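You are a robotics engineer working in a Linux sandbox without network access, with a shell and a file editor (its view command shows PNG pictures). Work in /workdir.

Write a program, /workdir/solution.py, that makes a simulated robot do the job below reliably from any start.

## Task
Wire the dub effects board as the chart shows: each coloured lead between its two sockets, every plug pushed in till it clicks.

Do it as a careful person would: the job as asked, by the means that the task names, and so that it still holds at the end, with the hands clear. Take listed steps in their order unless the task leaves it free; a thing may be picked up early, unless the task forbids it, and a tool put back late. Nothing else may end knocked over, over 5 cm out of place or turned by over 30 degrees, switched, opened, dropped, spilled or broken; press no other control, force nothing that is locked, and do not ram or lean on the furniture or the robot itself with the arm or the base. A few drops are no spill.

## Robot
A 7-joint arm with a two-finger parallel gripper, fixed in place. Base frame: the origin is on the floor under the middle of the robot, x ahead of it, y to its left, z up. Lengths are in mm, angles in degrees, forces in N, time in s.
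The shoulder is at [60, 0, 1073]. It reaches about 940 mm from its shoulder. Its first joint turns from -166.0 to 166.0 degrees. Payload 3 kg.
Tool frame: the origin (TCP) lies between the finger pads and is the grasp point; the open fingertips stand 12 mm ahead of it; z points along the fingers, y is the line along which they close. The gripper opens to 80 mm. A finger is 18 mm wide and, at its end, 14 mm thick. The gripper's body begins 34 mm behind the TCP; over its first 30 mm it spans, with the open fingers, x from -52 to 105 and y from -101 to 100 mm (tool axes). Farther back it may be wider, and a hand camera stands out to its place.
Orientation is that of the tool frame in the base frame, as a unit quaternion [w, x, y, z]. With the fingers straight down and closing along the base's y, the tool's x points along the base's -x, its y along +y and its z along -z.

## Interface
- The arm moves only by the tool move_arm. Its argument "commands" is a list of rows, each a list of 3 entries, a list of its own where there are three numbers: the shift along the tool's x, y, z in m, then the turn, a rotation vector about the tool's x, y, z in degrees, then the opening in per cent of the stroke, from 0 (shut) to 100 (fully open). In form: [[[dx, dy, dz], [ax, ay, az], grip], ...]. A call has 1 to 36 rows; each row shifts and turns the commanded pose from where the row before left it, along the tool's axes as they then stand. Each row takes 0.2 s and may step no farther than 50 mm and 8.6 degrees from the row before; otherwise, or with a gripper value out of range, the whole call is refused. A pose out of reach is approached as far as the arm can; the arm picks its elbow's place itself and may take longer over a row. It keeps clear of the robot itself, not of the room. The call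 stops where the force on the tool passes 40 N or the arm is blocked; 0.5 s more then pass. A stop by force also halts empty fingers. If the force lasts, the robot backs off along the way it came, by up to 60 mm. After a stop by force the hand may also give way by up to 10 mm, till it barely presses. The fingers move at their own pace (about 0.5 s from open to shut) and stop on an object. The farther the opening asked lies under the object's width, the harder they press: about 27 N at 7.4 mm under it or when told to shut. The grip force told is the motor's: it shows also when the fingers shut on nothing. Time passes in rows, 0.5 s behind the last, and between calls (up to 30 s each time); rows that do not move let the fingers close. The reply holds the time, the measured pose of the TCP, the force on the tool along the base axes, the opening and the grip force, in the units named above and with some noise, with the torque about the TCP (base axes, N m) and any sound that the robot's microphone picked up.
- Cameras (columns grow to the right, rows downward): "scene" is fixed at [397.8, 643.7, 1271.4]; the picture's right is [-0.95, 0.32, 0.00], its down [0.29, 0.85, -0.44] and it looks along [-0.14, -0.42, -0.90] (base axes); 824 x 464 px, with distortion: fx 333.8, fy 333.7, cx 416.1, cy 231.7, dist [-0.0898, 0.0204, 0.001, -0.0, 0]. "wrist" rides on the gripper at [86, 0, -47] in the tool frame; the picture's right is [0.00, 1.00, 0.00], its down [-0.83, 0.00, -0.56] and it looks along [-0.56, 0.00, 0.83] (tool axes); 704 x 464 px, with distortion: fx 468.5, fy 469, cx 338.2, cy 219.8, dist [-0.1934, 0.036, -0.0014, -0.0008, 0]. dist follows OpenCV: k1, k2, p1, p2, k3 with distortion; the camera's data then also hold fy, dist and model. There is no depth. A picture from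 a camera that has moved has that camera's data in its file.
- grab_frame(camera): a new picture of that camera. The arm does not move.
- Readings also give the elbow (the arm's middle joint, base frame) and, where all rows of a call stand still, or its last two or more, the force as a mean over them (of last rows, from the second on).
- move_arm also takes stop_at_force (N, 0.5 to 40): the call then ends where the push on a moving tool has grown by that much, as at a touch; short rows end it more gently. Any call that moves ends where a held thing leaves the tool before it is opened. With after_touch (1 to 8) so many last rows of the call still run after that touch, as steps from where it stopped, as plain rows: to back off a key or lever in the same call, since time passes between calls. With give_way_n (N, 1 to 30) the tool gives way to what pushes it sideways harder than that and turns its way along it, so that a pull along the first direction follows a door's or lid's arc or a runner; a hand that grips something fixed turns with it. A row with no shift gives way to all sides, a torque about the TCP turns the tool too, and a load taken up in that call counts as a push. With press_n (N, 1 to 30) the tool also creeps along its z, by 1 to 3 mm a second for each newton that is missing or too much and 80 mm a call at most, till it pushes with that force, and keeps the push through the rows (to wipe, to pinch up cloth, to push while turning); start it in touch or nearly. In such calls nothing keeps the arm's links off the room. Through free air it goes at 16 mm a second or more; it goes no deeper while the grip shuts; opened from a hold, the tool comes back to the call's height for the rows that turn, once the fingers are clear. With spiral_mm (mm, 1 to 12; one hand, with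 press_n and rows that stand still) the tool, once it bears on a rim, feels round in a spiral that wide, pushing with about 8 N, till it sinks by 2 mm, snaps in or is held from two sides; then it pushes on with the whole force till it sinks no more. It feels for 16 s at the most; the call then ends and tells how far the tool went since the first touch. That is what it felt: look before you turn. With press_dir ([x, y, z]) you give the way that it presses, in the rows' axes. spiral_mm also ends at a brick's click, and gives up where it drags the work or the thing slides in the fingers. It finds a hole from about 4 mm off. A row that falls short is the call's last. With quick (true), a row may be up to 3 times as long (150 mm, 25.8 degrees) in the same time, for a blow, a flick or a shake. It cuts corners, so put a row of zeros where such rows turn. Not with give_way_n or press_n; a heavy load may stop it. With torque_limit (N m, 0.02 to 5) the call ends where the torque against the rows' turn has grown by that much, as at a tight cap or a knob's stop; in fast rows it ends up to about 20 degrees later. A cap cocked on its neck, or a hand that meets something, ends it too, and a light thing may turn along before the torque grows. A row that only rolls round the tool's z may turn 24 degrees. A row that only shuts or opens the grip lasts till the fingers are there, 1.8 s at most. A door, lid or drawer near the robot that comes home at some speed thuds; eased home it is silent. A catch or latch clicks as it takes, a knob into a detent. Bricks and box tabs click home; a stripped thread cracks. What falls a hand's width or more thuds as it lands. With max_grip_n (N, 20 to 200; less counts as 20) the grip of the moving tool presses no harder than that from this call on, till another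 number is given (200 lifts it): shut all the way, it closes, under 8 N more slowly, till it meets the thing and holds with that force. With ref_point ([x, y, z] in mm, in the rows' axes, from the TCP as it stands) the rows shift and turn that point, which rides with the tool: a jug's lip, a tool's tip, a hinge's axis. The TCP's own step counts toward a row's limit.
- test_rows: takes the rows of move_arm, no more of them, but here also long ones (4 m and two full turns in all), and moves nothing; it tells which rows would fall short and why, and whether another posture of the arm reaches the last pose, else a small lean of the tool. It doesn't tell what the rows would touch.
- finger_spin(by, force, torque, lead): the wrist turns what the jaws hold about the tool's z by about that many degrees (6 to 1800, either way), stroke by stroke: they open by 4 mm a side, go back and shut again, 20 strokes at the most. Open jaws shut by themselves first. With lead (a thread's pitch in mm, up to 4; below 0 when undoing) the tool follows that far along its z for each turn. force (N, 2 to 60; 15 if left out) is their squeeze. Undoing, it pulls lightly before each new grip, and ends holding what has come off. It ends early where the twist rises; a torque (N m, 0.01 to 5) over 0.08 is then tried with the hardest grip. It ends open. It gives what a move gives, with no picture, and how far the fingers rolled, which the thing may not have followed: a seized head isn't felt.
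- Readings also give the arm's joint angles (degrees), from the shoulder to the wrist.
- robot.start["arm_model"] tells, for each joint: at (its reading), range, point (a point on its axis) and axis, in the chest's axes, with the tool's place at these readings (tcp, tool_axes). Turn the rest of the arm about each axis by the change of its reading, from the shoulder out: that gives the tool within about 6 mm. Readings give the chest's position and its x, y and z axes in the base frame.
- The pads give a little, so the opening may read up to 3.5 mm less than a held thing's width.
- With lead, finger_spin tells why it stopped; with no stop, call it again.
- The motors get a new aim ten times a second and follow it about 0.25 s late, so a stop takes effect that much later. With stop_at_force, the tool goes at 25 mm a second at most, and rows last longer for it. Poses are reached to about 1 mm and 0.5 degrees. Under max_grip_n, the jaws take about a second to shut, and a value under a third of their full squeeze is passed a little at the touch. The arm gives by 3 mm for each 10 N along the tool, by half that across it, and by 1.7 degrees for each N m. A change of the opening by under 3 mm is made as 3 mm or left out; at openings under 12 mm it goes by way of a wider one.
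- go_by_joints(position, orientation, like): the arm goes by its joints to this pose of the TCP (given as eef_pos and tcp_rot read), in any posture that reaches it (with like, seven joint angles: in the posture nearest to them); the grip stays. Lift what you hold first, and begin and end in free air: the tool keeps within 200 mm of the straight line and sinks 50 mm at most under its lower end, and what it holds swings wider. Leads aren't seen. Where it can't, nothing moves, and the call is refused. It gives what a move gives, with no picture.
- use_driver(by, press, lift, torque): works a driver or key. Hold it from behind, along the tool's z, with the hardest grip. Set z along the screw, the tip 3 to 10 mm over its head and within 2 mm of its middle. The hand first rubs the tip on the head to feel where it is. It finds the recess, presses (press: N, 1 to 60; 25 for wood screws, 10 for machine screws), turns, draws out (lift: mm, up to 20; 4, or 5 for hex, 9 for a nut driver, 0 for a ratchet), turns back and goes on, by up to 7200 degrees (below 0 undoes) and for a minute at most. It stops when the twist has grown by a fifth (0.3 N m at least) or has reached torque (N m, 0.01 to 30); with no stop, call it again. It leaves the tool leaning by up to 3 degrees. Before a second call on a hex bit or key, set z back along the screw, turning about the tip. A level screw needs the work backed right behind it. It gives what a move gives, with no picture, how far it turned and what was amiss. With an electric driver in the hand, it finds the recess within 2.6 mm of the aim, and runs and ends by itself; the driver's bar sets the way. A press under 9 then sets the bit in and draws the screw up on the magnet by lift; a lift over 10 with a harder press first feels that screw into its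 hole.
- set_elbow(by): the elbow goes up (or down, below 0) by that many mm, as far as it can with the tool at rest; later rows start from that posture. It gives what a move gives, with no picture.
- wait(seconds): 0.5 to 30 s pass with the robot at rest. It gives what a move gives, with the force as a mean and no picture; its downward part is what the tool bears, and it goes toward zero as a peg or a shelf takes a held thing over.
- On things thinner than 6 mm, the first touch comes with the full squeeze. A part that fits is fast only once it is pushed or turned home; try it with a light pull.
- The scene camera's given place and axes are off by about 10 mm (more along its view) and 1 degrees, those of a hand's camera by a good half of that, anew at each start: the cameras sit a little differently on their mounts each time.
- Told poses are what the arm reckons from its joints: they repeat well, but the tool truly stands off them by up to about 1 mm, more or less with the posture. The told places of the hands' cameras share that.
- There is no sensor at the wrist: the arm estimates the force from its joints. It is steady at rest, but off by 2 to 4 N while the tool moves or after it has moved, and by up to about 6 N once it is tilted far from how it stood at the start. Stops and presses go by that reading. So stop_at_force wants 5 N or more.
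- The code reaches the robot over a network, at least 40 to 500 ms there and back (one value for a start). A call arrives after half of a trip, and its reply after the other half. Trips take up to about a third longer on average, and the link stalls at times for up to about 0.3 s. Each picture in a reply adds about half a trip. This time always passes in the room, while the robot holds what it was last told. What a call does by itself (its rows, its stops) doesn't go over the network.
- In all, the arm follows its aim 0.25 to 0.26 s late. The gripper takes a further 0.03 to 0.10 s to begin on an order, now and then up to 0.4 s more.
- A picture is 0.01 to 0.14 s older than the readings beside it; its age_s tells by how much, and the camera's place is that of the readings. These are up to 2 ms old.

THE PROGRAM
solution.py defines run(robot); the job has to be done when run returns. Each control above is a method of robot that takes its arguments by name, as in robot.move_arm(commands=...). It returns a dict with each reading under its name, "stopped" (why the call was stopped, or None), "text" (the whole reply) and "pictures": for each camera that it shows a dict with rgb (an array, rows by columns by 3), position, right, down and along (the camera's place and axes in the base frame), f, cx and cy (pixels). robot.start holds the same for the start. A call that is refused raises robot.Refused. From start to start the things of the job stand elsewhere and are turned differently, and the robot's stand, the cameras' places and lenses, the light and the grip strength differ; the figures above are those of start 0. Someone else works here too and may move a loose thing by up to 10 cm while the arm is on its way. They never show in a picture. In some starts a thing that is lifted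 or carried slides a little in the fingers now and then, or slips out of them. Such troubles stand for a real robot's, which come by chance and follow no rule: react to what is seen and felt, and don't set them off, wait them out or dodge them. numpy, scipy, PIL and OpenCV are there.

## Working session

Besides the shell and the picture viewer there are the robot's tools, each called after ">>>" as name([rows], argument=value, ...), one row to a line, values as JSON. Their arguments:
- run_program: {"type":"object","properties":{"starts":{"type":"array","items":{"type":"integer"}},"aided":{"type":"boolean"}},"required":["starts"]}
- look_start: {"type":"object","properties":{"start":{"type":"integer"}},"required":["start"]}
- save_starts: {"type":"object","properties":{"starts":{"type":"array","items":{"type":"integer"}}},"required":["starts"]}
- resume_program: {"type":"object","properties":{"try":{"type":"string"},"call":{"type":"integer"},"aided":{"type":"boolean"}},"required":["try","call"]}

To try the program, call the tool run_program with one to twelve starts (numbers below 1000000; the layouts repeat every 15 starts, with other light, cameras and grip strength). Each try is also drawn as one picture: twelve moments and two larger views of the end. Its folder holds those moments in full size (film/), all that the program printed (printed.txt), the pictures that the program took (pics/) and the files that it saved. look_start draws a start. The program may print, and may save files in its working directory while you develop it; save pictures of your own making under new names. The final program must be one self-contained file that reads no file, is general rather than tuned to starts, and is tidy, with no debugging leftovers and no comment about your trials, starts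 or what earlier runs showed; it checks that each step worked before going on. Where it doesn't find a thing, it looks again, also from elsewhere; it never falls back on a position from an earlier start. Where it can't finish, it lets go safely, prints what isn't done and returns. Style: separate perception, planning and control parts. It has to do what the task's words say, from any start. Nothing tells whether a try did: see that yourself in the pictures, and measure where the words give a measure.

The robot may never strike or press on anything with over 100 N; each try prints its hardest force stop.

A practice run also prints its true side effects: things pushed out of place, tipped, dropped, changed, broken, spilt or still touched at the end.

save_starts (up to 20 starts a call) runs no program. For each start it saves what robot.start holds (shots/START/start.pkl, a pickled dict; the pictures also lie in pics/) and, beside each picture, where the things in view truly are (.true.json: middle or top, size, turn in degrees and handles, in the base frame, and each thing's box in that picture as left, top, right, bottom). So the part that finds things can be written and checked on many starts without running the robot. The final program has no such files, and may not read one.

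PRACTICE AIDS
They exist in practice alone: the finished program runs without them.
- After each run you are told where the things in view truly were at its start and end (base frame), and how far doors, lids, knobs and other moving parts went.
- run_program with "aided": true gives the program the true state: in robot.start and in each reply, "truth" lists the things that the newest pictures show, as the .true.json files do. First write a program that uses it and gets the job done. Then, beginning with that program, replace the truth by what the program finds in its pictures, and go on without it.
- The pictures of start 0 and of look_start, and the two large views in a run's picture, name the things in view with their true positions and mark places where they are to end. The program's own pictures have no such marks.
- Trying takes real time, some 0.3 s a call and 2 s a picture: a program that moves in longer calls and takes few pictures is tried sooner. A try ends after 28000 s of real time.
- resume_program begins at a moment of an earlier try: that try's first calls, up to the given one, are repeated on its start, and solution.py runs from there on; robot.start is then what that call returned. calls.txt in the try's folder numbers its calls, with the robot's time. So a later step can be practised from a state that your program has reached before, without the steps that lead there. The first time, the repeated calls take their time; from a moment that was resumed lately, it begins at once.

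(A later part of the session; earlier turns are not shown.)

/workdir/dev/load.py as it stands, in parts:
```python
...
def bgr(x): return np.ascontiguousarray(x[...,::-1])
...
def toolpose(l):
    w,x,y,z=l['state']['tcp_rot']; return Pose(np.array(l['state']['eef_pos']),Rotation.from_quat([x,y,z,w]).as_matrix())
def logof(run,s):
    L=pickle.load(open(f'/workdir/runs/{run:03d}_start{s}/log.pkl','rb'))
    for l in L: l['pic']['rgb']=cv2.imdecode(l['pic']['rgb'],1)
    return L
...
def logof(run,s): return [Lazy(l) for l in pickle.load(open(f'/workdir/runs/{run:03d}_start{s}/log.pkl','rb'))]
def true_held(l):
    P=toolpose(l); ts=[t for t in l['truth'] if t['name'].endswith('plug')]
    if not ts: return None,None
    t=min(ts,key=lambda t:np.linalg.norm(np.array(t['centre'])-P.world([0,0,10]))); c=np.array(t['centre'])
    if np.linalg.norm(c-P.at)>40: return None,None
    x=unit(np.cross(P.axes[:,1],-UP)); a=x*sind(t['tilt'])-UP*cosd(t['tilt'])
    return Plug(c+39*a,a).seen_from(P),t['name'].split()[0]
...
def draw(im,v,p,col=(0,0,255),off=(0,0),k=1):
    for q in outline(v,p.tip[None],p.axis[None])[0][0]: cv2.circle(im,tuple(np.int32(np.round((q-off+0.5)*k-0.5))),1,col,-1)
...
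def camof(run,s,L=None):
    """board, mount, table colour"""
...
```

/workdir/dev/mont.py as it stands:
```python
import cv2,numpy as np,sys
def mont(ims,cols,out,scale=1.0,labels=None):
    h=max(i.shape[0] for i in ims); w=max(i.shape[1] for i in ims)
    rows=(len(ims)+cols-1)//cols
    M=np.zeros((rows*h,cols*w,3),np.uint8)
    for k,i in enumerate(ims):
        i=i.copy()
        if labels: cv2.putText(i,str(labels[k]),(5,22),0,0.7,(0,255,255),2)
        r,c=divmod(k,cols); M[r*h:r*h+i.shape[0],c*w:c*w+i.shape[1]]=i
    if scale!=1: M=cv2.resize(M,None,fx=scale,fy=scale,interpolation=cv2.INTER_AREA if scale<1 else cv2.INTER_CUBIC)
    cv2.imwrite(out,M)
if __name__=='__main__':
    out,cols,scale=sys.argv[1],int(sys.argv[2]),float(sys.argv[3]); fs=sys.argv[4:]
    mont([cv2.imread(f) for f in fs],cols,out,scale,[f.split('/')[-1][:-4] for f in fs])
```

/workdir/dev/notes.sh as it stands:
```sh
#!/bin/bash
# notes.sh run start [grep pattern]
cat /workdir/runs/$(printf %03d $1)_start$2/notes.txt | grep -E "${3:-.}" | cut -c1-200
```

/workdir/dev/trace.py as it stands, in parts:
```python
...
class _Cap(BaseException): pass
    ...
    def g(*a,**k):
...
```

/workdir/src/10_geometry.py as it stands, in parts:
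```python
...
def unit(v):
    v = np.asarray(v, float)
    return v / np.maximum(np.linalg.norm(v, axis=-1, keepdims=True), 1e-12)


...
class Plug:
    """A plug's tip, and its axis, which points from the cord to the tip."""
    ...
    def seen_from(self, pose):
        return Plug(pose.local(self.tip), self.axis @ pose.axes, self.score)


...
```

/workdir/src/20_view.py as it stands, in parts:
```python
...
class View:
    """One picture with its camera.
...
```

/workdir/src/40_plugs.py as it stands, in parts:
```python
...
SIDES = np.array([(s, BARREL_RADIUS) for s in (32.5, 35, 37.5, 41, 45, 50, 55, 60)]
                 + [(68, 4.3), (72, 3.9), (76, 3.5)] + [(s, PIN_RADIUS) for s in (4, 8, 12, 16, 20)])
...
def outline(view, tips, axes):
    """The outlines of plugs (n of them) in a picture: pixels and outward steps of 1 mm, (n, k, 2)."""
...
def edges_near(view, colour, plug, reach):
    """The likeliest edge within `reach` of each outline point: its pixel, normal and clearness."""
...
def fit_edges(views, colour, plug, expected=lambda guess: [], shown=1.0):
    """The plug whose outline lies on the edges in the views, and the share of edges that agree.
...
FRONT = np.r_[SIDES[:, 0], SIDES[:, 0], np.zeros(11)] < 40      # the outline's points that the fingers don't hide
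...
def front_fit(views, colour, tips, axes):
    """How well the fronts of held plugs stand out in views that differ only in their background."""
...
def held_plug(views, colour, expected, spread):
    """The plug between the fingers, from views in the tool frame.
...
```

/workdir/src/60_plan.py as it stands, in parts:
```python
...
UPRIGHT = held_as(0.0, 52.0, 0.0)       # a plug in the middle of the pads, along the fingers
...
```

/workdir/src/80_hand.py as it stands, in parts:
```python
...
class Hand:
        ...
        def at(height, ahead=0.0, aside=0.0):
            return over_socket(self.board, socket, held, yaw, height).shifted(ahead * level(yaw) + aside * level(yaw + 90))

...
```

```bash
cd /workdir && for s in 3 7; do dev/notes.sh 15 $s | grep -B6 -A3 "grip_standing" | head -70; echo; done
```

```text
[324] held_plug sw6 reach52.2 grip(-6.4,6.4) tip[-1.  -0.6 58.3] sc1.31 n2 T:sw5 reach50.7 grip(-5.7,6.2) tip[-1.1 -0.6 56.7]
[329] feed_pin CH 2 yaw0 t561 at(-50,80,49) F(0,1,0) gap14.0 q(22,31,22,120,-10,31,-84)
[336]    ! move_arm  snap t567 at(-50,80,27) F(0,-1,10) gap14.0 q(23,34,21,120,-12,29,-83)
[337] push_home CH 2 True t568 at(-50,80,27) F(2,1,2) gap14.0 q(23,34,21,120,-12,29,-83)
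[342] height_in_socket CH 2 0.5
[346] look_round green (-290,48,345) ['(-295,140,-33)h154d0s0.95'] T:(-56,81,10)t1 (-296,140,-31)t90
[350] grip_standing t598 at(-57,80,30) F(-2,2,6) gap14.0 q(43,31,4,120,-3,30,-86)
[350] grip_in t598 at(-57,80,30) F(-2,2,6) gap14.0 q(43,31,4,120,-3,30,-86)
[356]    ! move_arm  pop t602 at(-58,81,53) F(-2,0,1) gap14.0 q(43,28,4,120,-3,32,-86)
[357] pull_out t604 at(-58,80,101) F(0,0,-1) gap13.8 q(44,22,3,121,-2,37,-87)

[335]    ! move_arm stopped in row 6: the force on the tool changed by as much as was aske  t555 at(-49,80,56) F(-2,1,2) gap14.0 q(28,37,22,108,-13,37,-78)
[336] feed_pin CH 2 yaw0 t556 at(-49,80,54) F(0,0,0) gap14.0 q(28,37,22,108,-13,37,-78)
[345]    ! move_arm  snap t562 at(-51,79,29) F(-1,1,14) gap14.0 q(29,40,21,108,-14,34,-77)
[346] push_home CH 2 True t563 at(-51,79,29) F(3,2,5) gap14.0 q(29,40,21,108,-14,34,-77)
[351] height_in_socket CH 2 0.0
[355] look_round green (-290,48,345) ['(-216,-18,-29)h-114d-1s1.00'] T:(-216,-18,-32)t85 (-57,80,9)t1
[359] grip_standing t593 at(-57,80,31) F(-4,0,7) gap13.8 q(49,38,2,107,-2,35,-82)
[359] grip_in t593 at(-57,80,31) F(-4,0,7) gap13.8 q(49,38,2,107,-2,35,-82)
[365]    ! move_arm  pop t597 at(-57,80,53) F(-1,-1,-1) gap13.8 q(49,35,3,108,-3,37,-82)
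[366] pull_out t599 at(-57,79,102) F(0,1,-2) gap13.8 q(48,29,3,109,-3,42,-82)
--
[561] held_plug sw5 reach51.4 grip(-5.4,6.2) tip[-0.5  0.4 57.4] sc1.46 n2 T:sw5 reach50.9 grip(-3.6,6.0) tip[ 0.9 -0.2 56.8]
[565] lay_out t965 at(-112,80,138) F(0,2,0) gap14.0 q(56,27,0,106,0,47,-79)
[569] held_plug sw6 reach51.8 grip(-5.3,6.3) tip[ 0.1 -0.2 57.7] sc1.48 n2 T:sw5 reach50.4 grip(-4.2,6.1) tip[ 0.5 -0.2 56.3]
[574]    ! move_arm stopped in row 6: the force on the tool changed by as much as was aske  t977 at(-106,81,56) F(1,0,1) gap14.0 q(52,35,3,107,7,37,-86)
[576] feed_pin CH 1 yaw0 t978 at(-107,80,51) F(0,2,-1) gap14.0 q(52,36,3,107,7,36,-86)
[591] push_home CH 1 False t998 at(-108,79,29) F(2,4,7) gap14.0 q(52,38,4,107,7,33,-87)
[594] grip_standing t1001 at(-111,80,32) F(3,-1,3) gap14.0 q(57,38,-1,106,2,36,-80)
[598]    ! move_arm  snap t1004 at(-110,80,27) F(-1,-4,18) gap14.0 q(56,39,-1,105,2,36,-81)
[599] push_home CH 1 True t1005 at(-110,80,27) F(2,4,6) gap14.0 q(56,39,0,106,2,35,-81)
[603] height_in_socket CH 1 10.5
[607] look_round yellow (-290,48,345) [] T:(-112,79,9)t1 (-198,247,-32)t90
[611] look_round yellow (-282,80,0) [] T:(-112,79,9)t1 (-198,247,-32)t90
[615] look_round yellow (-112,80,0) [] T:(-112,79,9)t1 (-198,247,-32)t90
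[619] look_round yellow (58,80,0) [] T:(-112,79,9)t1 (-198,247,-32)t90
[623] look_round yellow (-112,-70,0) [] T:(-112,79,9)t1 (-198,247,-32)t90
[627] grip_standing t1060 at(-113,81,32) F(-2,0,8) gap13.8 q(63,39,-7,105,8,37,-84)
[627] grip_in t1060 at(-113,81,32) F(-2,0,8) gap13.8 q(63,39,-7,105,8,37,-84)
[633]    ! move_arm  pop t1064 at(-113,80,53) F(-3,-1,-1) gap13.8 q(63,36,-7,106,8,38,-84)
[634] pull_out t1066 at(-113,80,101) F(1,0,-1) gap13.8 q(63,31,-8,106,6,43,-83)
[638] lay_out t1086 at(-112,80,140) F(0,-1,0) gap13.8 q(63,27,-8,106,5,47,-82)
[642] held_plug sw1 reach55.8 grip(1.3,5.7) tip[ 1.9  0.7 61.5] sc1.35 n2 T:sw1 reach55.7 grip(0.4,5.7) tip[ 1.6  0.2 61.4]
[647] feed_pin CH 1 yaw0 t1098 at(-114,80,54) F(1,0,0) gap13.8 q(62,36,-6,106,7,38,-84)
[660] push_home CH 1 False t1116 at(-114,80,34) F(1,4,7) gap13.8 q(61,38,-5,106,7,36,-84)
[663] grip_standing t1120 at(-113,80,35) F(2,2,3) gap13.8 q(61,38,-5,105,6,37,-83)
[666]    ! move_arm  snap t1122 at(-114,81,32) F(0,-1,15) gap13.8 q(61,39,-5,105,6,37,-83)
[667] push_home CH 1 True t1123 at(-113,80,32) F(1,4,6) gap13.8 q(61,39,-5,105,6,37,-83)
[671] height_in_socket CH 1 3.5
--
[716] height_in_socket FILTER OUT 3.5
[716] wire yellow ======== t1209 at(-19,-1,211) F(1,0,-1) gap24.0 q(36,6,11,125,4,48,-90)
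[722] height_in_socket FILTER OUT 3.0
[722] height_in_socket CH 1 9.0
[722] inspect 10 {} [('yellow', 'CH 1')] (65,-1,9) (-56,79,10) (112,79,10) (157,-1,9) (-118,-1,9) (-66,-1,9) (55,80,10) (117,-1,9) (-112,79,10) (-27,-1,10)
[730] height_in_socket CH 1 8.0
[734] grip_standing t1236 at(-113,79,37) F(0,-1,2) gap13.8 q(23,46,36,103,-38,44,-56)
[734] grip_in t1236 at(-113,79,37) F(0,-1,2) gap13.8 q(23,46,36,103,-38,44,-56)
[738] push_home CH 1 False t1240 at(-113,79,36) F(4,5,5) gap13.8 q(23,46,36,104,-38,44,-56)
[743] height_in_socket CH 1 None
```

```bash
cd /workdir && dev/notes.sh 15 7 | awk -F'[][]' '$2>=366 && $2<=470'; grep -E "^\[(37[0-9]|38[0-9]|39[0-9])\]" runs/015_start7/moves.txt | cut -c1-170
```

```text
[366] pull_out t599 at(-57,79,102) F(0,1,-2) gap13.8 q(48,29,3,109,-3,42,-82)
[370] lay_out t620 at(-56,80,140) F(0,1,0) gap13.8 q(48,26,4,108,-3,46,-82)
[374] held_plug sw1 reach61.0 grip(-4.7,5.8) tip[-3.7 -0.1 66.7] sc1.29 n2 T:sw1 reach54.1 grip(1.1,5.7) tip[ 1.9  0.1 59.8]
[379] feed_pin CH 2 yaw0 t632 at(-51,80,61) F(1,-2,6) gap13.8 q(47,34,4,108,-2,38,-84)
[388] push_home CH 2 False t647 at(-50,79,60) F(2,4,8) gap13.8 q(47,34,4,109,-1,37,-84)
[389] pull_out t649 at(-49,78,105) F(0,0,-1) gap13.8 q(46,29,4,109,-1,42,-84)
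[393] held_plug sw0 reach60.7 grip(-5.2,5.7) tip[-4.9  0.1 66.4] sc1.35 n2 T:sw4 reach53.9 grip(0.4,5.7) tip[ 4.   0.7 59.5]
[398] feed_pin CH 2 yaw-30 t662 at(-51,78,60) F(0,-1,4) gap13.8 q(51,34,-1,109,1,38,-55)
[407] push_home CH 2 False t678 at(-52,77,60) F(3,2,6) gap13.8 q(52,33,-1,110,1,36,-55)
[408] pull_out t680 at(-51,74,106) F(1,0,-2) gap13.8 q(51,28,0,110,1,42,-55)
[412] held_plug sw2 reach60.1 grip(-5.1,5.9) tip[-3.4  0.1 65.9] sc1.32 n2 T:sw1 reach54.1 grip(0.9,5.7) tip[ 2.2  0.1 59.8]
[417] feed_pin CH 2 yaw30 t693 at(-51,83,60) F(0,0,5) gap13.8 q(43,35,8,107,-5,40,-112)
[426] push_home CH 2 False t708 at(-49,83,60) F(3,2,8) gap13.8 q(42,35,8,107,-4,39,-112)
[427] pull_out t710 at(-48,81,104) F(1,0,-1) gap13.8 q(41,30,9,108,-4,44,-112)
[427] SETBACK insert the plug didn't go in t710 at(-48,81,104) F(1,0,-1) gap13.8 q(41,30,9,108,-4,44,-112)
[430]    ! move_arm stopped in row 10: the force on the tool changed by as much as was ask  t730 at(-264,91,20) F(0,0,2) gap13.8 q(58,49,12,89,-13,44,-89)
[432] put_down t733 at(-264,90,80) F(0,0,-1) gap44.8 q(56,42,14,91,-12,48,-89)
[439] inspect 6 {} [] (-260,-95,-32) (-247,49,-32) (112,79,10) (158,0,9) (-119,-1,9) (-66,-1,9) (55,80,10) (117,-1,9) (373,23,-33) (412,12,-33)
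[439] recover t747 at(-55,-58,219) F(0,0,-2) gap79.9 q(23,-5,32,138,-9,41,66)
[444] look_round green (-265,90,-28) ['(-247,49,-31)h93d-1s0.93', '(-266,-87,-35)h-78d52s0.61'] T:(-260,-95,-32)t90 (-247,49,-32)t90
[446] plug_again (-246,49,-32)h93d-1s1.00 T:(-260,-95,-32)t90 (-247,49,-32)t90
[448] plug_again (-246,49,-32)h93d0s0.90 T:(-260,-95,-32)t90 (-247,49,-32)t90
[452] pick open28 slide0 cost0.0 yaw93 dz0.6 t770 at(-245,37,12) F(1,0,0) gap13.8 q(37,48,34,103,-39,41,-136)
[455] held_plug sw93 reach49.3 grip(0.0,6.8) tip[49.3  0.6  4.6] sc1.21 n2 T:sw90 reach51.2 grip(-0.0,4.3) tip[51.2 -0.4  4.3]
[459] swing_upright t786 at(-204,-34,58) F(0,1,-2) gap14.0 q(67,28,5,117,-28,47,-43)
[462] held_plug sw6 reach53.6 grip(-7.6,6.5) tip[-1.7 -0.1 59.8] sc1.28 n2 T:sw5 reach53.0 grip(-6.7,6.3) tip[-1.9  0.3 59.1]
[465] lay_out t800 at(-55,81,139) F(1,1,0) gap14.0 q(47,26,4,108,-2,46,-83)
[469] held_plug sw7 reach53.3 grip(-7.9,6.7) tip[-1.4 -0.1 59.5] sc1.22 n2 T:sw8 reach53.0 grip(-7.2,6.7) tip[-0.3 -0.1 59.2]
[370] wire/lay_out move_arm 27 t620 aim[-290.    8.  345.] at[-56.5  80.2 140.4] F[-0.7  0.6 -0.4] gap13.8 q(48,26,4,108,-3,46,-82)  
[371] wire/insert move_arm 4 t622 aim[-56.  80. 140.] at[-56.7  80.  132.2] F[0.8 0.1 0.4] gap13.8 q(48,26,4,108,-3,45,-82)  
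[373] insert/measure_grip move_arm 2 t623 aim[-56.   80.  132.7] at[-56.6  79.9 157.1] F[-0.   1.3 -1.2] gap13.8 q(47,24,4,108,-3,48,-82)  
[375] wire/insert move_arm 4 t626 aim[-56.   80.  157.7] at[-51.1  79.6 146.5] F[0.6 0.3 0.1] gap13.8 q(46,25,5,108,-2,47,-83)  
[376] insert/feed_pin move_arm 5 t627 aim[-51.2  79.9 146.7] at[-51.5  79.9 111.9] F[ 0.3  0.4 -0.1] gap13.8 q(46,28,5,109,-2,43,-83)  
[377] insert/feed_pin move_arm 5 t629 aim[-51.2  79.9 111.7] at[-51.4  80.1  73.1] F[0.1 0.6 1.3] gap13.8 q(46,32,5,109,-3,39,-82)  
[378] insert/feed_pin move_arm 1 t630 aim[-51.2  79.9  73.7] at[-51.4  80.1  73.4] F[0.1 0.7 1.3] gap13.8 q(46,32,5,109,-3,39,-82)  
[379] insert/feed_pin move_arm 7 t632 aim[-51.4  80.1  73.4] at[-51.2  80.1  60.6] F[ 2.1 -0.7  5.5] gap13.8 q(47,34,4,108,-2,38,-84)  
[380] insert/push_home move_arm 1 t633 aim[-51.2  79.9  58.7] at[-51.1  80.2  60.5] F[ 1.5 -2.1 13.6] gap13.8 q(47,34,4,108,-2,38,-84)  
[381] insert/push_home move_arm 1 t634 aim[-50.7  79.8  54.7] at[-50.9  80.6  60.5] F[-0.2 -2.8 18.1] gap13.8 q(46,34,4,108,-2,38,-84)  
[382] insert/push_home move_arm 11 t636 aim[-50.3  79.2  51.7] at[-50.5  80.7  60.3] F[ 0.  -0.4 14.6] gap13.8 q(46,34,4,108,-2,38,-84)  
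[383] insert/push_home move_arm 1 t637 aim[-50.3  79.2  51.7] at[-50.6  80.8  60.3] F[ 1.  -2.1 20.6] gap13.8 q(46,34,4,108,-2,38,-84)  
[384] insert/push_home move_arm 15 t641 aim[-50.3  79.1  49.1] at[-50.7  80.9  60. ] F[ 1.2 -2.9 18.7] gap13.8 q(46,34,5,108,-2,38,-83)  
[385] insert/push_home move_arm 1 t642 aim[-50.3  79.1  49.1] at[-50.7  80.9  60. ] F[ 2.  -3.3 20.5] gap13.8 q(46,34,5,108,-2,38,-83)  
[386] insert/push_home move_arm 19 t646 aim[-50.   78.4  48.2] at[-51.   80.8  59.8] F[ 3.5 -2.3 19.8] gap13.8 q(47,34,3,108,-1,38,-84)  
[387] insert/push_home move_arm 1 t647 aim[-50.   78.4  48.2] at[-50.8  80.5  59.8] F[ 2.3 -1.1 21.6] gap13.8 q(47,34,4,108,-1,37,-84)  
[388] insert/push_home move_arm 1 t647 aim[-49.2  77.8  47.7] at[-50.3  79.4  59.9] F[-1.1  4.   7.9] gap13.8 q(47,34,4,109,-1,37,-84)  
[389] insert/pull_out move_arm 7 t649 aim[-48.6  77.5  55.2] at[-48.6  77.5 105.4] F[ 0.3  0.4 -1.3] gap13.8 q(46,29,4,109,-1,42,-84)  
[390] wire/insert move_arm 8 t652 aim[-48.6  77.5 105.2] at[-52.3  77.7 141.6] F[ 1.4  0.7 -0.8] gap13.8 q(50,25,0,109,1,45,-55)  
[392] insert/measure_grip move_arm 2 t653 aim[-51.9  77.5 141.7] at[-52.2  77.6 166.9] F[ 0.8  1.3 -1.6] gap13.8 q(50,22,1,109,1,48,-55)  
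[394] wire/insert move_arm 4 t656 aim[-51.9  77.5 166.7] at[-51.7  77.2 146.4] F[0.4 0.5 0.8] gap13.8 q(50,24,1,109,0,47,-54)  
[395] insert/feed_pin move_arm 5 t658 aim[-51.4  77.5 146.4] at[-51.1  77.4 111.4] F[-0.4  1.1 -0.1] gap13.8 q(52,28,-1,109,1,43,-55)  
[396] insert/feed_pin move_arm 5 t660 aim[-51.4  77.5 111.4] at[-52.1  77.5  73.5] F[0.3 1.6 2.2] gap13.8 q(52,32,-1,109,1,39,-55)  
[397] insert/feed_pin move_arm 1 t660 aim[-51.4  77.5  73.4] at[-52.1  77.5  73.6] F[0.3 1.4 2. ] gap13.8 q(52,32,-1,109,1,39,-55)  
[398] insert/feed_pin move_arm 7 t662 aim[-52.1  77.5  73.6] at[-50.9  77.6  60.2] F[ 0.7 -1.1  4.3] gap13.8 q(51,34,-1,109,1,38,-55)  
[399] insert/push_home move_arm 1 t663 aim[-51.4  77.5  58.4] at[-51.   77.9  60.1] F[ 0.9 -3.2 10.7] gap13.8 q(51,34,0,109,1,38,-55)  
```

```bash
cd /workdir && cat tmp/t33.py dev/heldset.py; cat > tmp/t42.py <<'E'
exec(open('/workdir/dev/load.py').read())
ims=[];lab=[]
for run,s,c in eval(sys.argv[1]):
    L=logof(run,s); b,m,tc=camof(run,s,L); i=[k for k,l in enumerate(L) if l['call']==c][0]
    V=[View(l['pic'],m,tc).seen_from(toolpose(l)) for l in L[i-1:i+1]]; T,col=true_held(L[i])
    h=held_plug(V,col,UPRIGHT,np.array((2.5,1.5,1.2)))
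    print(h.swing,h.reach,h.offset,h.tip,h.score,'T',T.swing,T.reach,T.offset,T.tip)
    for v,p in ((V[0],h),(V[1],h),(V[1],T)):
        x0,y0=270,200; im=cv2.resize(bgr(v.rgb)[y0:y0+200,x0:x0+150],None,fx=3,fy=3,interpolation=cv2.INTER_CUBIC); draw(im,v,p,(0,0,255),(x0,y0),3); ims.append(im); lab.append(f"{s}:{c}")
mont(ims,3,'tmp/a.png',1,lab)
E
python3 tmp/t42.py "[(15,7,374),(15,7,393)]"
```

```text
exec(open('/workdir/dev/heldset.py').read())
from multiprocessing import Pool
import itertools
exec(sys.argv[2] if len(sys.argv)>2 else '')
def work(rs):
    out=[]; prev=None; rng=np.random.default_rng(0)
    for g,V,c,Ts in itertools.islice(groups(*rs),75):
        kind=g[0]['tag'].split('/')[-2]
        T=Ts[0] if kind=='pick_up' else min(Ts,key=lambda T:abs(T.swing-5)+abs(T.offset+5))
        if kind=='pick_up': ex,sp=held_as(T.swing+rng.normal(0,3),T.reach+rng.normal(0,1),T.offset+rng.normal(0,1)),(5,1.5,1.5)
        elif kind=='stand_upright': ex,sp=when_swung(prev),(2.5,3,1.8)
        elif prev is not None and prev.swing<20 and pc==c and g[0]['call']-pcall<14: ex,sp=prev,(2.5,1.5,1.2)
        else: ex,sp=prev,(8,4,2.5)
        h=held_plug(V[:2],c,ex,np.array(sp)); e=h.tip-T.tip; prev=h; pc=c; pcall=g[0]['call']
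        out.append([np.r_[rs[1],kind!='pick_up',e,h.swing-T.swing,h.score],np.hstack([crop(v,h,T) for v in V[:2]]),f"{rs[1]}:{g[0]['call']} {h.swing:.0f}/{T.swing:.0f} e{e[0]:.1f} {h.score:.2f}"])
    E=np.array([r[0] for r in out])
    for r in out:
        d=r[0]-np.median(E[E[:,1]==r[0][1]],0); r.append(abs(d[2])>2.2 or abs(d[3])>1.8 or abs(d[4])>3 or abs(d[5])>4)
    return out
runs=eval(sys.argv[1])
with Pool(2) as p: R=sum(p.map(work,runs),[])
E=np.array([np.r_[r[0],r[3]] for r in R])
for s in np.unique(E[:,0]):
    for k in (0,1):
        x=E[(E[:,0]==s)&(E[:,1]==k),2:]; print(s,k,len(x),'bad',x[:,-1].sum(),np.median(x[:,:-1],0),x.std(0)[:-1],x[:,-2].min())
B=[r for r in R if r[3]]
print([r[2] for r in B])
if B: mont([r[1] for r in B[:15]],5,'tmp/a.png',0.95,[r[2] for r in B])
exec(open('/workdir/dev/load.py').read())
def held_truths(l):
    P=toolpose(l); ts=[t for t in l['truth'] or [] if t['name']==l['colour']+' plug']
    if not ts: return []
    t=min(ts,key=lambda t:np.linalg.norm(np.array(t['centre'])-P.world([0,0,10]))); c=np.array(t['centre'])
    if np.linalg.norm(c-P.at)>40: return []
    out=[]
    for sg in (1,-1):
        a=sg*level(P.yaw)*sind(t['tilt'])-UP*cosd(t['tilt']); out.append(Plug(c+39*a,a).seen_from(P))
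    return out
def groups(run,s):
    L=logof(run,s); b,m,tc=camof(run,s,L); G=[]
    for l in L:
        if l['tag'].endswith('measure_grip'):
            if G and l['call']-G[-1][-1]['call']==2: G[-1].append(l)
            else: G.append([l])
    for g in G:
        if len(g)>=2 and held_truths(g[1]): yield g,[View(l['pic'],m,tc).seen_from(toolpose(l)) for l in g],g[0]['colour'],held_truths(g[1])
def crop(v,h,T=None,k=1.1):
    im=cv2.resize(bgr(v.rgb)[104:464,270:450],None,fx=k,fy=k,interpolation=cv2.INTER_CUBIC); im=np.uint8(255*(im/255)**0.7)
    if T is not None: draw(im,v,T,(0,255,0),off=(270,104),k=k)
    draw(im,v,h,off=(270,104),k=k); return im
0.9362119720252637 60.95594135131642 -4.688065466138768 [-3.69 -0.07 66.72] 1.290254949315974 T 0.8323694090661926 54.122139823282794 1.1333319423317483 [ 1.92  0.06 59.8 ]
-0.07111595320696494 58.90707248000653 -3.5364869835933375 [-3.61  0.05 64.6 ] 1.1979661158172632 T 3.894381927459017 53.94020576471362 0.3637341607205027 [ 4.03  0.73 59.49]
```

View /workdir/tmp/a.png

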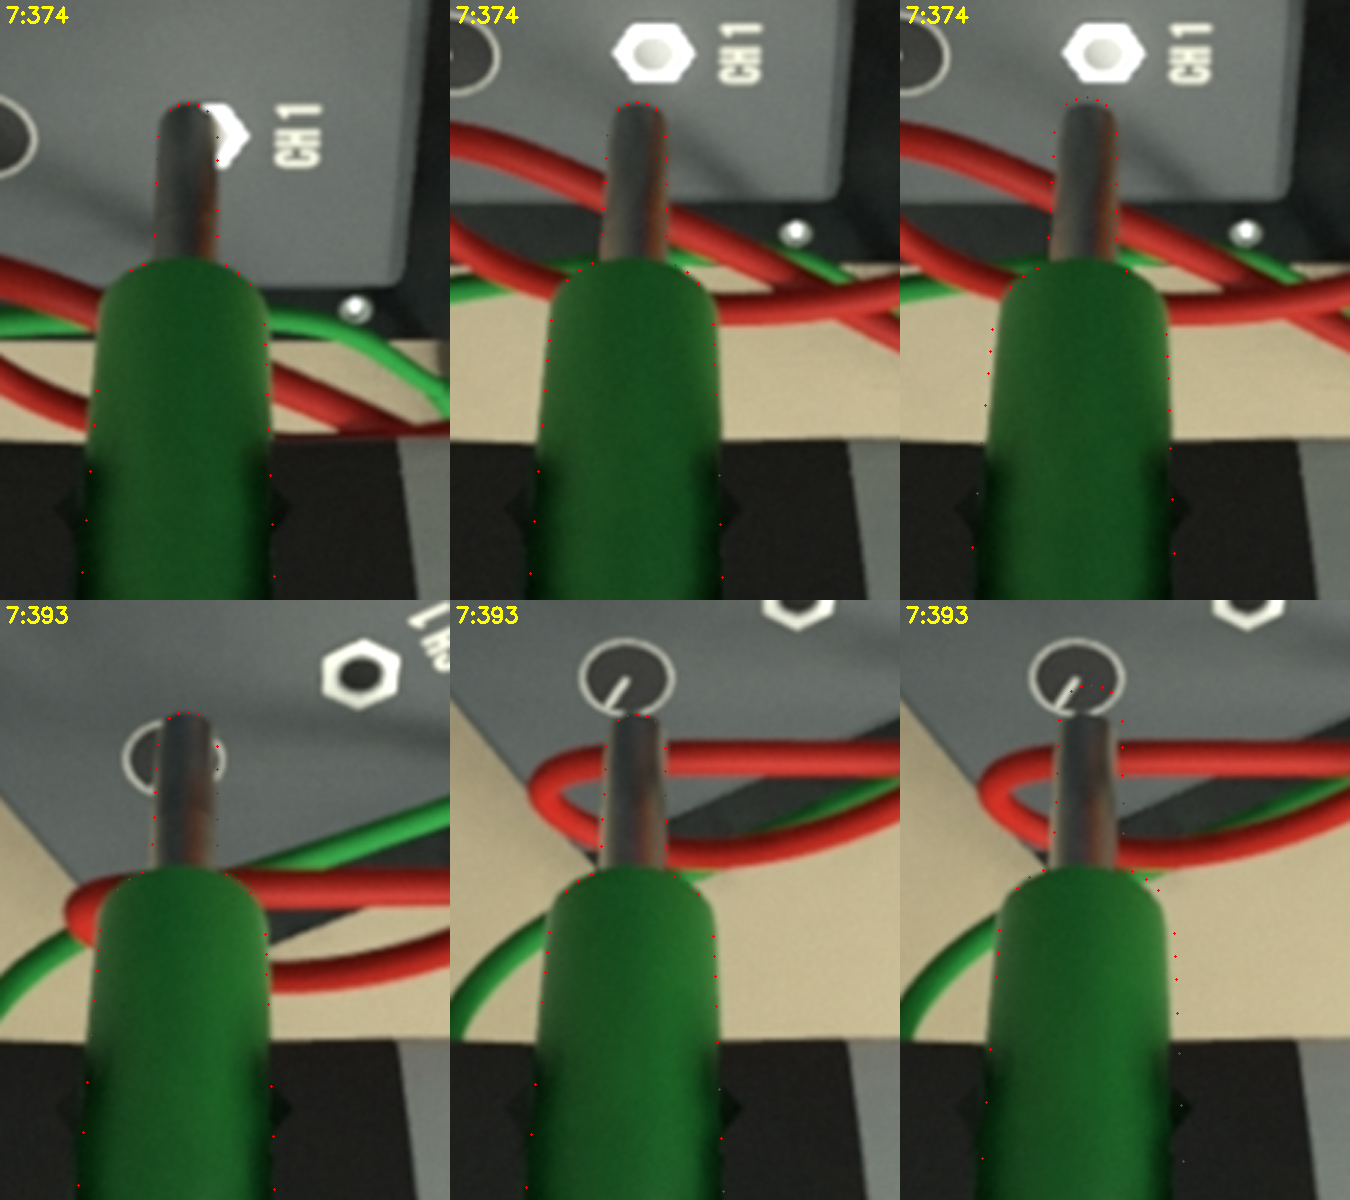

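```bash
cd /workdir && cat > tmp/t43.py <<'E'
exec(open('/workdir/dev/load.py').read())
for run,s,c in eval(sys.argv[1]):
    L=logof(run,s); b,m,tc=camof(run,s,L); i=[k for k,l in enumerate(L) if l['call']==c][0]
    V=[View(l['pic'],m,tc).seen_from(toolpose(l)) for l in L[i-1:i+1]]; T,col=true_held(L[i])
    print('T',T.swing,T.reach,T.offset,T.tip, 'cam',V[0].at)
    los=unit(T.tip-V[0].at)
    for d in (-6,-3,0,3,6,9):
        p0=Plug(T.tip+d*los,T.axis)
        p,ag=fit_edges(V,col,p0,lambda g:np.r_[g.at(g.reach)[1]/1.0,g.axis[1]/0.02],FRONT*1.0)
        print(d,f"sw{p.swing:.1f} r{p.reach:.1f} o{p.offset:.1f} ag{ag:.2f} fit{front_fit(V,col,p.tip[None],p.axis[None])[0]:.2f}")
    for v in V:
        pix,out=(x[0] for x in outline(v,T.tip[None],T.axis[None])); f,n,cl=edges_near(v,col,T,1.0); d=np.sum((f-pix)*n,1)
        k=len(SIDES); print(' width',np.round((d[:k]+d[k:2*k])[FRONT[:k]],1),'px/mm',np.round(np.linalg.norm(out[:k],axis=1)[FRONT[:k]],1),'sh',np.round(d[2*k:2*k+6],1),'tip',np.round(d[2*k+6:],1))
E
python3 tmp/t43.py "[(15,7,374),(15,7,393),(15,7,469),(15,7,642),(15,9,224),(15,9,184)]"
```

```text
T 0.8323694090661926 54.122139823282794 1.1333319423317483 [ 1.92  0.06 59.8 ] cam [ 88.88   3.11 -58.85]
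-6 sw1.0 r61.1 o-4.9 ag0.93 fit1.37
-3 sw1.0 r61.3 o-5.1 ag0.94 fit1.37
0 sw1.0 r61.3 o-5.1 ag0.91 fit1.37
3 sw1.1 r61.5 o-5.3 ag0.94 fit1.37
6 sw1.1 r61.4 o-5.1 ag0.94 fit1.37
9 sw1.2 r61.6 o-5.4 ag0.93 fit1.37
 width [-4.6 -1.8 -1.8 -0.1 -1.1 -0.7 -1.  -2. ] px/mm [3.9 3.9 4.  3.3 3.3 3.4 3.5 3.6] sh [0.3 0.7 0.8 1.6 1.6 1.8] tip [-1.2 -1.3 -1.3 -2.  -1.2]
 width [-2.2 -2.  -2.  -2.2 -2.  -1.8 -0.3 -2.1] px/mm [3.9 3.9 4.  3.3 3.3 3.4 3.5 3.6] sh [-1.2 -0.8  3.8  0.8  0.8  0.8] tip [-1.8 -1.9 -1.9 -1.5 -0.7]
T 3.894381927459017 53.94020576471362 0.3637341607205027 [ 4.03  0.73 59.49] cam [ 88.53   3.41 -58.75]
-6 sw7.9 r58.6 o-7.3 ag0.63 fit1.20
-3 sw8.1 r59.0 o-7.9 ag0.63 fit1.21
0 sw8.0 r58.6 o-7.4 ag0.59 fit1.20
3 sw8.1 r59.1 o-8.0 ag0.61 fit1.21
6 sw8.1 r59.2 o-8.1 ag0.61 fit1.21
9 sw8.2 r59.4 o-8.4 ag0.61 fit1.22
 width [-2.7 -3.5 -2.6 -5.4 -1.  -0.5 -1.9 -3.2] px/mm [3.9 4.  4.  3.3 3.4 3.4 3.5 3.6] sh [-0.8 -0.8 -0.8  1.9 -3.8 -3.8] tip [-2.  -2.4 -2.4 -2.3 -0.6]
 width [-5.5 -3.5 -3.  -8.4 -3.  -3.5 -3.1 -2.8] px/mm [3.9 3.9 4.  3.3 3.4 3.4 3.5 3.6] sh [-0.7 -0.7 -0.8  0.3 -2.7 -3.3] tip [-0.5  0.2  2.8  2.7  4.7]
T 7.537073171626163 53.011719813479864 -7.304420238936366 [-0.29 -0.05 59.21] cam [ 88.49   3.5  -58.6 ]
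-6 sw8.1 r55.2 o-10.9 ag0.72 fit1.35
-3 sw8.3 r55.3 o-11.2 ag0.78 fit1.36
0 sw8.4 r55.6 o-11.6 ag0.70 fit1.35
3 sw8.7 r56.3 o-12.7 ag0.78 fit1.36
6 sw8.6 r55.9 o-12.2 ag0.85 fit1.37
9 sw8.7 r56.2 o-12.6 ag0.74 fit1.36
 width [-1.7 -1.5 -2.  -2.3 -3.4 -3.8  0.1 -0.8] px/mm [3.8 3.8 3.9 3.2 3.3 3.4 3.4 3.5] sh [-2.3 -2.2 -2.2 -0.2 -0.7 -0.7] tip [-2.2 -2.3 -2.3 -1.8 -1.2]
 width [-1.9 -1.6 -1.5  0.3 -1.  -2.6  0.5  0.1] px/mm [3.8 3.8 3.9 3.2 3.3 3.4 3.4 3.5] sh [-1.2 -1.3 -1.3 -1.3 -1.3 -1.2] tip [ 2.  -0.3 -0.8 -0.   1.9]
T 1.2555345771144197 55.70906560769327 0.3703662929323901 [ 1.59  0.23 61.39] cam [ 88.45   3.13 -58.48]
-6 sw1.3 r58.4 o-1.2 ag0.89 fit1.46
-3 sw1.3 r58.4 o-1.2 ag0.89 fit1.46
0 sw1.3 r58.5 o-1.3 ag0.89 fit1.46
3 sw1.4 r58.5 o-1.4 ag0.89 fit1.46
6 sw1.4 r58.6 o-1.4 ag0.89 fit1.46
9 sw1.4 r58.7 o-1.6 ag0.89 fit1.47
 width [-0.8 -1.1  0.3 -0.1 -0.2 -0.2 -0.7 -0.7] px/mm [3.8 3.9 4.  3.2 3.3 3.4 3.5 3.5] sh [1.8 2.1 2.2 2.3 2.2 1.9] tip [0.2 0.5 0.9 1.6 2.1]
 width [ 0.2 -2.3  5.1 -1.2 -1.5 -3.  -2.4 -3.3] px/mm [3.8 3.9 3.9 3.2 3.3 3.4 3.5 3.5] sh [1.2 1.5 1.6 2.3 2.4 2.5] tip [-0.3  0.3  1.   1.5  2. ]
T 1.8506261006998637 56.18800232024816 2.220947516676551 [ 4.03 -0.75 61.79] cam [ 91.51  -1.1  -50.97]
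-6 sw9.2 r58.3 o-5.1 ag0.73 fit0.98
-3 sw9.2 r58.3 o-5.2 ag0.73 fit0.98
0 sw9.4 r58.4 o-5.4 ag0.72 fit0.98
3 sw9.2 r58.4 o-5.4 ag0.72 fit0.98
6 sw-0.6 r65.1 o-0.6 ag0.38 fit0.61
9 sw5.7 r60.9 o-4.0 ag0.49 fit0.61
 width [-0.7 -0.4  8.8 -6.  -0.8 -3.2 -3.1 -2.6] px/mm [4.  4.1 4.1 3.4 3.4 3.5 3.6 3.7] sh [ 2.5 -4.3 -2.7 -3.2 -2.2 -0.7] tip [-0.9  4.5  3.8  4.2  0.6]
 width [-1.1 -0.6  9.9 -5.6 -3.3 -3.2 -1.2 -1.1] px/mm [4.  4.1 4.1 3.4 3.4 3.5 3.6 3.7] sh [ 4.7  0.1 -5.3 -4.1 -3.2 -1.7] tip [ 0.5 -3.8 -2.2  3.4 -2. ]
T 4.1649791043788325 56.785736263040306 -7.2102056146855755 [-3.07 -0.89 62.85] cam [ 91.26  -1.32 -50.47]
-6 sw4.4 r58.1 o-10.6 ag0.91 fit1.36
-3 sw4.4 r58.2 o-10.6 ag0.91 fit1.35
0 sw4.4 r58.2 o-10.7 ag0.89 fit1.35
3 sw4.4 r58.2 o-10.6 ag0.91 fit1.36
6 sw4.5 r58.3 o-10.8 ag0.91 fit1.35
9 sw4.5 r58.3 o-10.8 ag0.89 fit1.35
 width [-1.   1.1  3.5 -1.7 -2.3 -6.2  1.5  0.8] px/mm [3.8 3.9 3.9 3.3 3.3 3.4 3.5 3.5] sh [-2.8 -2.2 -3.3 -2.2 -1.9 -0.6] tip [-1.8 -2.8  1.5  3.6 -2.3]
 width [ 2.1  2.7  7.1  0.  -4.   1.8  7.   6. ] px/mm [3.8 3.9 3.9 3.3 3.3 3.4 3.5 3.5] sh [-1.7  3.9 -4.7 -1.9 -1.5 -0.2] tip [-4.2  3.9  2.1 -3.6 -1.9]
```

```bash
cd /workdir && dev/notes.sh 15 6 "held_plug|feed_pin|push_home|SETBACK|height_in|====|grip_st|pull_out" | cut -c1-150 | head -120
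```

```text
[30] SETBACK pick_up/pick something is in the fingers' way t49 at(-225,-3,-27) F(-1,-1,2) gap21.9 q(60,30,6,137,-13,13,26)
[47] held_plug sw89 reach51.8 grip(0.0,4.8) tip[51.8 -0.2  5.9] sc1.25 n2 T:sw90 reach53.0 grip(-0.0,4.4) tip[53.  -0.4  4.3]
[54] held_plug sw4 reach53.2 grip(-6.9,6.1) tip[-3.6 -0.2 59.2] sc1.43 n2 T:sw3 reach52.5 grip(-6.5,6.0) tip[-3.8  0.3 58.4]
[61] held_plug sw4 reach53.8 grip(-7.1,6.2) tip[-3.3  0.1 59.9] sc1.35 n2 T:sw3 reach52.9 grip(-7.1,6.1) tip[-4.   0.1 58.9]
[66] feed_pin SAMPLER OUT yaw0 t124 at(-111,0,52) F(-2,0,0) gap13.9 q(52,14,2,145,11,21,-91)
[74] push_home SAMPLER OUT True t130 at(-111,0,29) F(3,2,4) gap13.9 q(52,18,3,145,11,17,-91)
[78] height_in_socket SAMPLER OUT 0.5
[94] held_plug sw91 reach67.1 grip(0.0,6.5) tip[67.   2.1  5.2] sc1.00 n2 T:sw82 reach69.2 grip(0.8,-0.1) tip[69.3  0.8  9.7]
[96] held_plug sw78 reach66.0 grip(1.0,0.8) tip[65.7  1.1 14.1] sc0.84 n3 T:sw82 reach68.5 grip(0.9,-0.4) tip[68.6  0.7  9.3]
[96] SETBACK stand_upright the plug sits badly in the fingers t172 at(-326,-33,62) F(0,1,0) gap13.9 q(57,20,21,135,-15,27,94)
[118] held_plug sw82 reach51.8 grip(0.4,2.8) tip[51.7 -0.3  9.5] sc1.35 n2 T:sw85 reach52.9 grip(0.2,3.5) tip[52.9 -0.5  8.4]
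[125] held_plug sw4 reach51.2 grip(-5.0,6.0) tip[-1.8 -0.1 57.1] sc1.36 n2 T:sw3 reach51.8 grip(-5.2,6.0) tip[-2.4 -0.1 57.7]
[129] held_plug sw4 reach51.3 grip(-5.5,6.1) tip[-1.5 -0.1 57.3] sc1.45 n2 T:sw3 reach51.5 grip(-4.7,6.0) tip[-1.6 -0.2 57.4]
[134] feed_pin FILTER IN yaw0 t247 at(-60,0,49) F(0,0,-1) gap13.9 q(60,14,-10,146,20,21,-104)
[142] push_home FILTER IN True t253 at(-61,-1,27) F(2,3,2) gap13.9 q(58,18,-8,145,23,17,-107)
[146] height_in_socket FILTER IN 1.0
[146] wire red ======== t263 at(-60,-3,210) F(-1,0,-1) gap24.0 q(58,-10,-11,145,4,45,-91)
[163] held_plug sw95 reach54.8 grip(0.1,7.0) tip[54.7 -0.3  2.7] sc1.15 n2 T:sw90 reach55.9 grip(0.0,4.5) tip[55.9  0.5  4.5]
[170] held_plug sw3 reach57.4 grip(-6.9,6.1) tip[-4.   0.1 63.4] sc1.47 n2 T:sw2 reach56.1 grip(-4.0,5.9) tip[-1.8 -0.5 61.9]
[177] held_plug sw3 reach57.1 grip(-6.6,6.1) tip[-3.4  0.4 63. ] sc1.15 n2 T:sw6 reach55.9 grip(-4.1,6.1) tip[ 1.5  0.3 61.7]
[226] SETBACK insert/feed_pin the pin didn't find the socket t376 at(106,0,67) F(2,1,-2) gap13.9 q(65,16,-34,143,15,24,63)
[231] held_plug sw12 reach56.0 grip(-5.6,6.9) tip[ 6.3 -0.5 61.6] sc1.41 n2 T:sw11 reach54.8 grip(-3.0,6.3) tip[ 7.6 -0.8 60.1]
[236] feed_pin ECHO IN yaw150 t391 at(112,4,54) F(1,-1,2) gap13.9 q(68,21,-37,139,1,27,107)
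[246] push_home ECHO IN True t401 at(114,2,30) F(3,2,2) gap13.9 q(68,26,-36,139,8,24,103)
[251] height_in_socket ECHO IN 1.0
[268] held_plug sw95 reach52.5 grip(0.0,5.8) tip[52.3 -0.4  1.3] sc1.31 n2 T:sw96 reach52.4 grip(0.0,6.1) tip[52.2  0.4  0.5]
[275] held_plug sw3 reach56.2 grip(-8.4,6.2) tip[-5.3  0.2 62.3] sc1.46 n2 T:sw3 reach56.9 grip(-7.7,6.1) tip[-4.9  0.2 62.9]
[279] held_plug sw2 reach56.9 grip(-8.6,6.0) tip[-6.4  0.1 62.9] sc1.16 n2 T:sw3 reach56.4 grip(-8.2,6.2) tip[-4.9 -0.7 62.5]
[284] feed_pin SEND yaw-180 t474 at(48,80,54) F(2,-1,3) gap13.9 q(75,28,-36,129,29,31,62)
[293] push_home SEND True t481 at(48,79,33) F(1,0,6) gap13.9 q(72,31,-33,128,31,28,60)
[298] height_in_socket SEND 0.0
[298] wire blue ======== t494 at(46,77,210) F(0,-1,0) gap24.0 q(49,4,-13,128,-2,48,83)
[313] held_plug sw89 reach51.9 grip(0.0,4.7) tip[51.9 -0.1  5.5] sc1.18 n2 T:sw90 reach53.7 grip(0.0,4.8) tip[53.7 -0.5  4.8]
[320] held_plug sw3 reach53.2 grip(-6.7,6.1) tip[-3.5 -0.5 59.2] sc0.86 n2 T:sw3 reach52.9 grip(-5.8,6.0) tip[-3.3  0.4 58.8]
[322] held_plug sw4 reach53.6 grip(-7.3,6.2) tip[-3.8 -0.3 59.7] sc0.85 n3 T:sw3 reach52.6 grip(-5.7,6.0) tip[-3.   0.  58.5]
[330] held_plug sw4 reach53.1 grip(-7.4,6.2) tip[-3.6  0.  59.2] sc1.27 n2 T:sw5 reach52.4 grip(-5.4,6.2) tip[-1.   0.4 58.4]
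[336] feed_pin ECHO OUT yaw-180 t569 at(150,0,53) F(3,-1,1) gap13.9 q(-8,20,27,139,-33,25,93)
[346] push_home ECHO OUT True t577 at(152,0,28) F(4,2,4) gap13.9 q(-5,24,24,138,-37,22,96)
[351] height_in_socket ECHO OUT None
[366] held_plug sw77 reach55.1 grip(1.2,0.9) tip[54.7  0.3 13.6] sc1.03 n2 T:sw77 reach56.6 grip(1.2,0.3) tip[56.4  0.2 13.1]
[368] held_plug sw79 reach55.9 grip(0.9,1.1) tip[55.8 -0.  11.8] sc1.09 n3 T:sw77 reach56.5 grip(1.3,-0.1) tip[56.4  0.1 12.6]
[375] held_plug sw-0 reach51.9 grip(-2.7,5.7) tip[-2.8  0.1 57.6] sc1.44 n2 T:sw-1 reach50.8 grip(-0.6,5.7) tip[-1.4  0.6 56.5]
[379] held_plug sw-0 reach51.6 grip(-2.2,5.7) tip[-2.2  0.  57.3] sc1.39 n2 T:sw1 reach50.2 grip(-1.0,5.7) tip[-0.3  0.1 55.9]
[384] feed_pin RETURN yaw-180 t647 at(110,80,50) F(0,-1,1) gap13.9 q(72,34,-41,124,39,36,48)
[393] push_home RETURN True t654 at(111,80,28) F(5,1,1) gap13.9 q(71,36,-39,124,42,34,46)
[398] height_in_socket RETURN -1.0
[398] wire white ======== t668 at(111,78,210) F(0,0,-1) gap24.0 q(33,7,-4,124,0,49,74)
[414] held_plug sw88 reach50.8 grip(-0.0,5.8) tip[50.8 -0.4  7.5] sc1.22 n2 T:sw90 reach52.4 grip(-0.0,6.3) tip[52.4  0.1  6.3]
[421] held_plug sw6 reach53.4 grip(-7.7,6.5) tip[-2.4 -0.  59.6] sc1.41 n2 T:sw5 reach52.9 grip(-7.1,6.4) tip[-2.2  0.1 59.1]
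[428] held_plug sw6 reach53.2 grip(-8.1,6.6) tip[-2.2 -0.2 59.5] sc1.28 n2 T:sw7 reach52.5 grip(-7.8,6.6) tip[-1.8  0.2 58.7]
[433] feed_pin CH 2 yaw0 t732 at(-48,80,51) F(0,2,0) gap13.9 q(15,26,28,131,-11,27,-84)
[442] push_home CH 2 True t739 at(-49,79,28) F(3,4,4) gap13.9 q(17,29,26,131,-14,24,-82)
[447] height_in_socket CH 2 1.5
[462] held_plug sw90 reach52.6 grip(0.0,4.7) tip[52.6 -0.   4.9] sc1.08 n2 T:sw90 reach53.5 grip(0.0,5.4) tip[53.5 -0.1  5.4]
[469] held_plug sw3 reach54.5 grip(-6.2,6.0) tip[-3.4 -0.2 60.4] sc1.25 n2 T:sw3 reach54.7 grip(-7.0,6.1) tip[-4.   0.  60.7]
[473] held_plug sw3 reach54.6 grip(-6.6,6.1) tip[-3.4 -0.2 60.5] sc1.45 n2 T:sw3 reach54.8 grip(-6.3,6.0) tip[-3.6  0.3 60.7]
[478] feed_pin SIREN OUT yaw0 t808 at(73,0,53) F(1,1,2) gap13.9 q(9,16,20,144,-5,23,-102)
[486] push_home SIREN OUT True t815 at(73,0,32) F(1,2,3) gap13.9 q(10,19,18,144,-7,19,-100)
[491] height_in_socket SIREN OUT 2.0
[491] wire green ======== t826 at(72,-1,211) F(0,0,-1) gap24.0 q(25,-7,5,141,5,47,-108)
[506] held_plug sw87 reach50.7 grip(0.0,5.1) tip[50.7 -0.1  7.6] sc1.22 n2 T:sw90 reach52.7 grip(-0.0,4.3) tip[52.7 -0.4  4.3]
[513] held_plug sw5 reach51.4 grip(-5.9,6.3) tip[-1.1 -0.  57.4] sc1.45 n2 T:sw5 reach51.6 grip(-4.8,6.1) tip[-0.3 -0.5 57.5]
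[521] held_plug sw6 reach51.8 grip(-6.0,6.4) tip[-0.4 -0.3 57.8] sc1.31 n2 T:sw5 reach51.0 grip(-4.8,6.1) tip[-0.3  0.8 56.9]
[526] feed_pin CH 1 yaw0 t897 at(-106,79,50) F(0,2,1) gap13.9 q(80,26,-27,129,36,32,-110)
[536] push_home CH 1 True t906 at(-108,80,27) F(1,2,4) gap13.9 q(78,29,-23,128,38,29,-112)
[541] height_in_socket CH 1 3.5
[558] held_plug sw88 reach52.4 grip(0.0,5.3) tip[52.4 -0.5  6.7] sc1.24 n2 T:sw90 reach54.0 grip(0.0,5.2) tip[54.   0.2  5.5]
[565] held_plug sw3 reach55.8 grip(-7.0,6.1) tip[-4.  -0.  61.8] sc1.35 n2 T:sw2 reach55.5 grip(-6.8,6.0) tip[-4.7  0.  61.4]
[569] held_plug sw3 reach55.7 grip(-7.3,6.1) tip[-4.1 -0.2 61.8] sc1.34 n2 T:sw4 reach55.7 grip(-7.3,6.2) tip[-3.5  0.3 61.8]
[574] feed_pin FILTER OUT yaw0 t976 at(-19,0,54) F(-2,2,0) gap13.9 q(25,14,16,146,-2,21,-92)
[590] push_home FILTER OUT False t997 at(-19,-1,30) F(4,2,4) gap13.9 q(26,18,14,146,-3,17,-92)
[593] grip_standing t1000 at(-27,0,32) F(0,-2,3) gap13.9 q(32,17,9,146,-9,17,-84)
[602] push_home FILTER OUT False t1016 at(-27,-1,28) F(4,3,2) gap13.9 q(31,18,10,146,-10,16,-84)
[610] pull_out t1023 at(-28,0,105) F(0,0,-2) gap13.9 q(29,5,15,147,-3,28,-89)
[614] held_plug sw2 reach49.8 grip(-1.4,5.8) tip[ 0.5 -0.6 55.6] sc1.43 n2 T:sw2 reach49.2 grip(-0.1,5.7) tip[ 1.3 -0.1 54.9]
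[619] feed_pin FILTER OUT yaw-30 t1036 at(-25,-1,48) F(-1,3,1) gap13.9 q(32,14,10,148,-1,17,-62)
[627] push_home FILTER OUT True t1042 at(-26,-1,25) F(3,2,3) gap13.9 q(33,18,9,147,-4,14,-60)
[631] height_in_socket FILTER OUT 0.0
[631] wire yellow ======== t1053 at(-26,-2,210) F(0,-2,-1) gap24.0 q(30,-10,13,145,6,44,-67)
```

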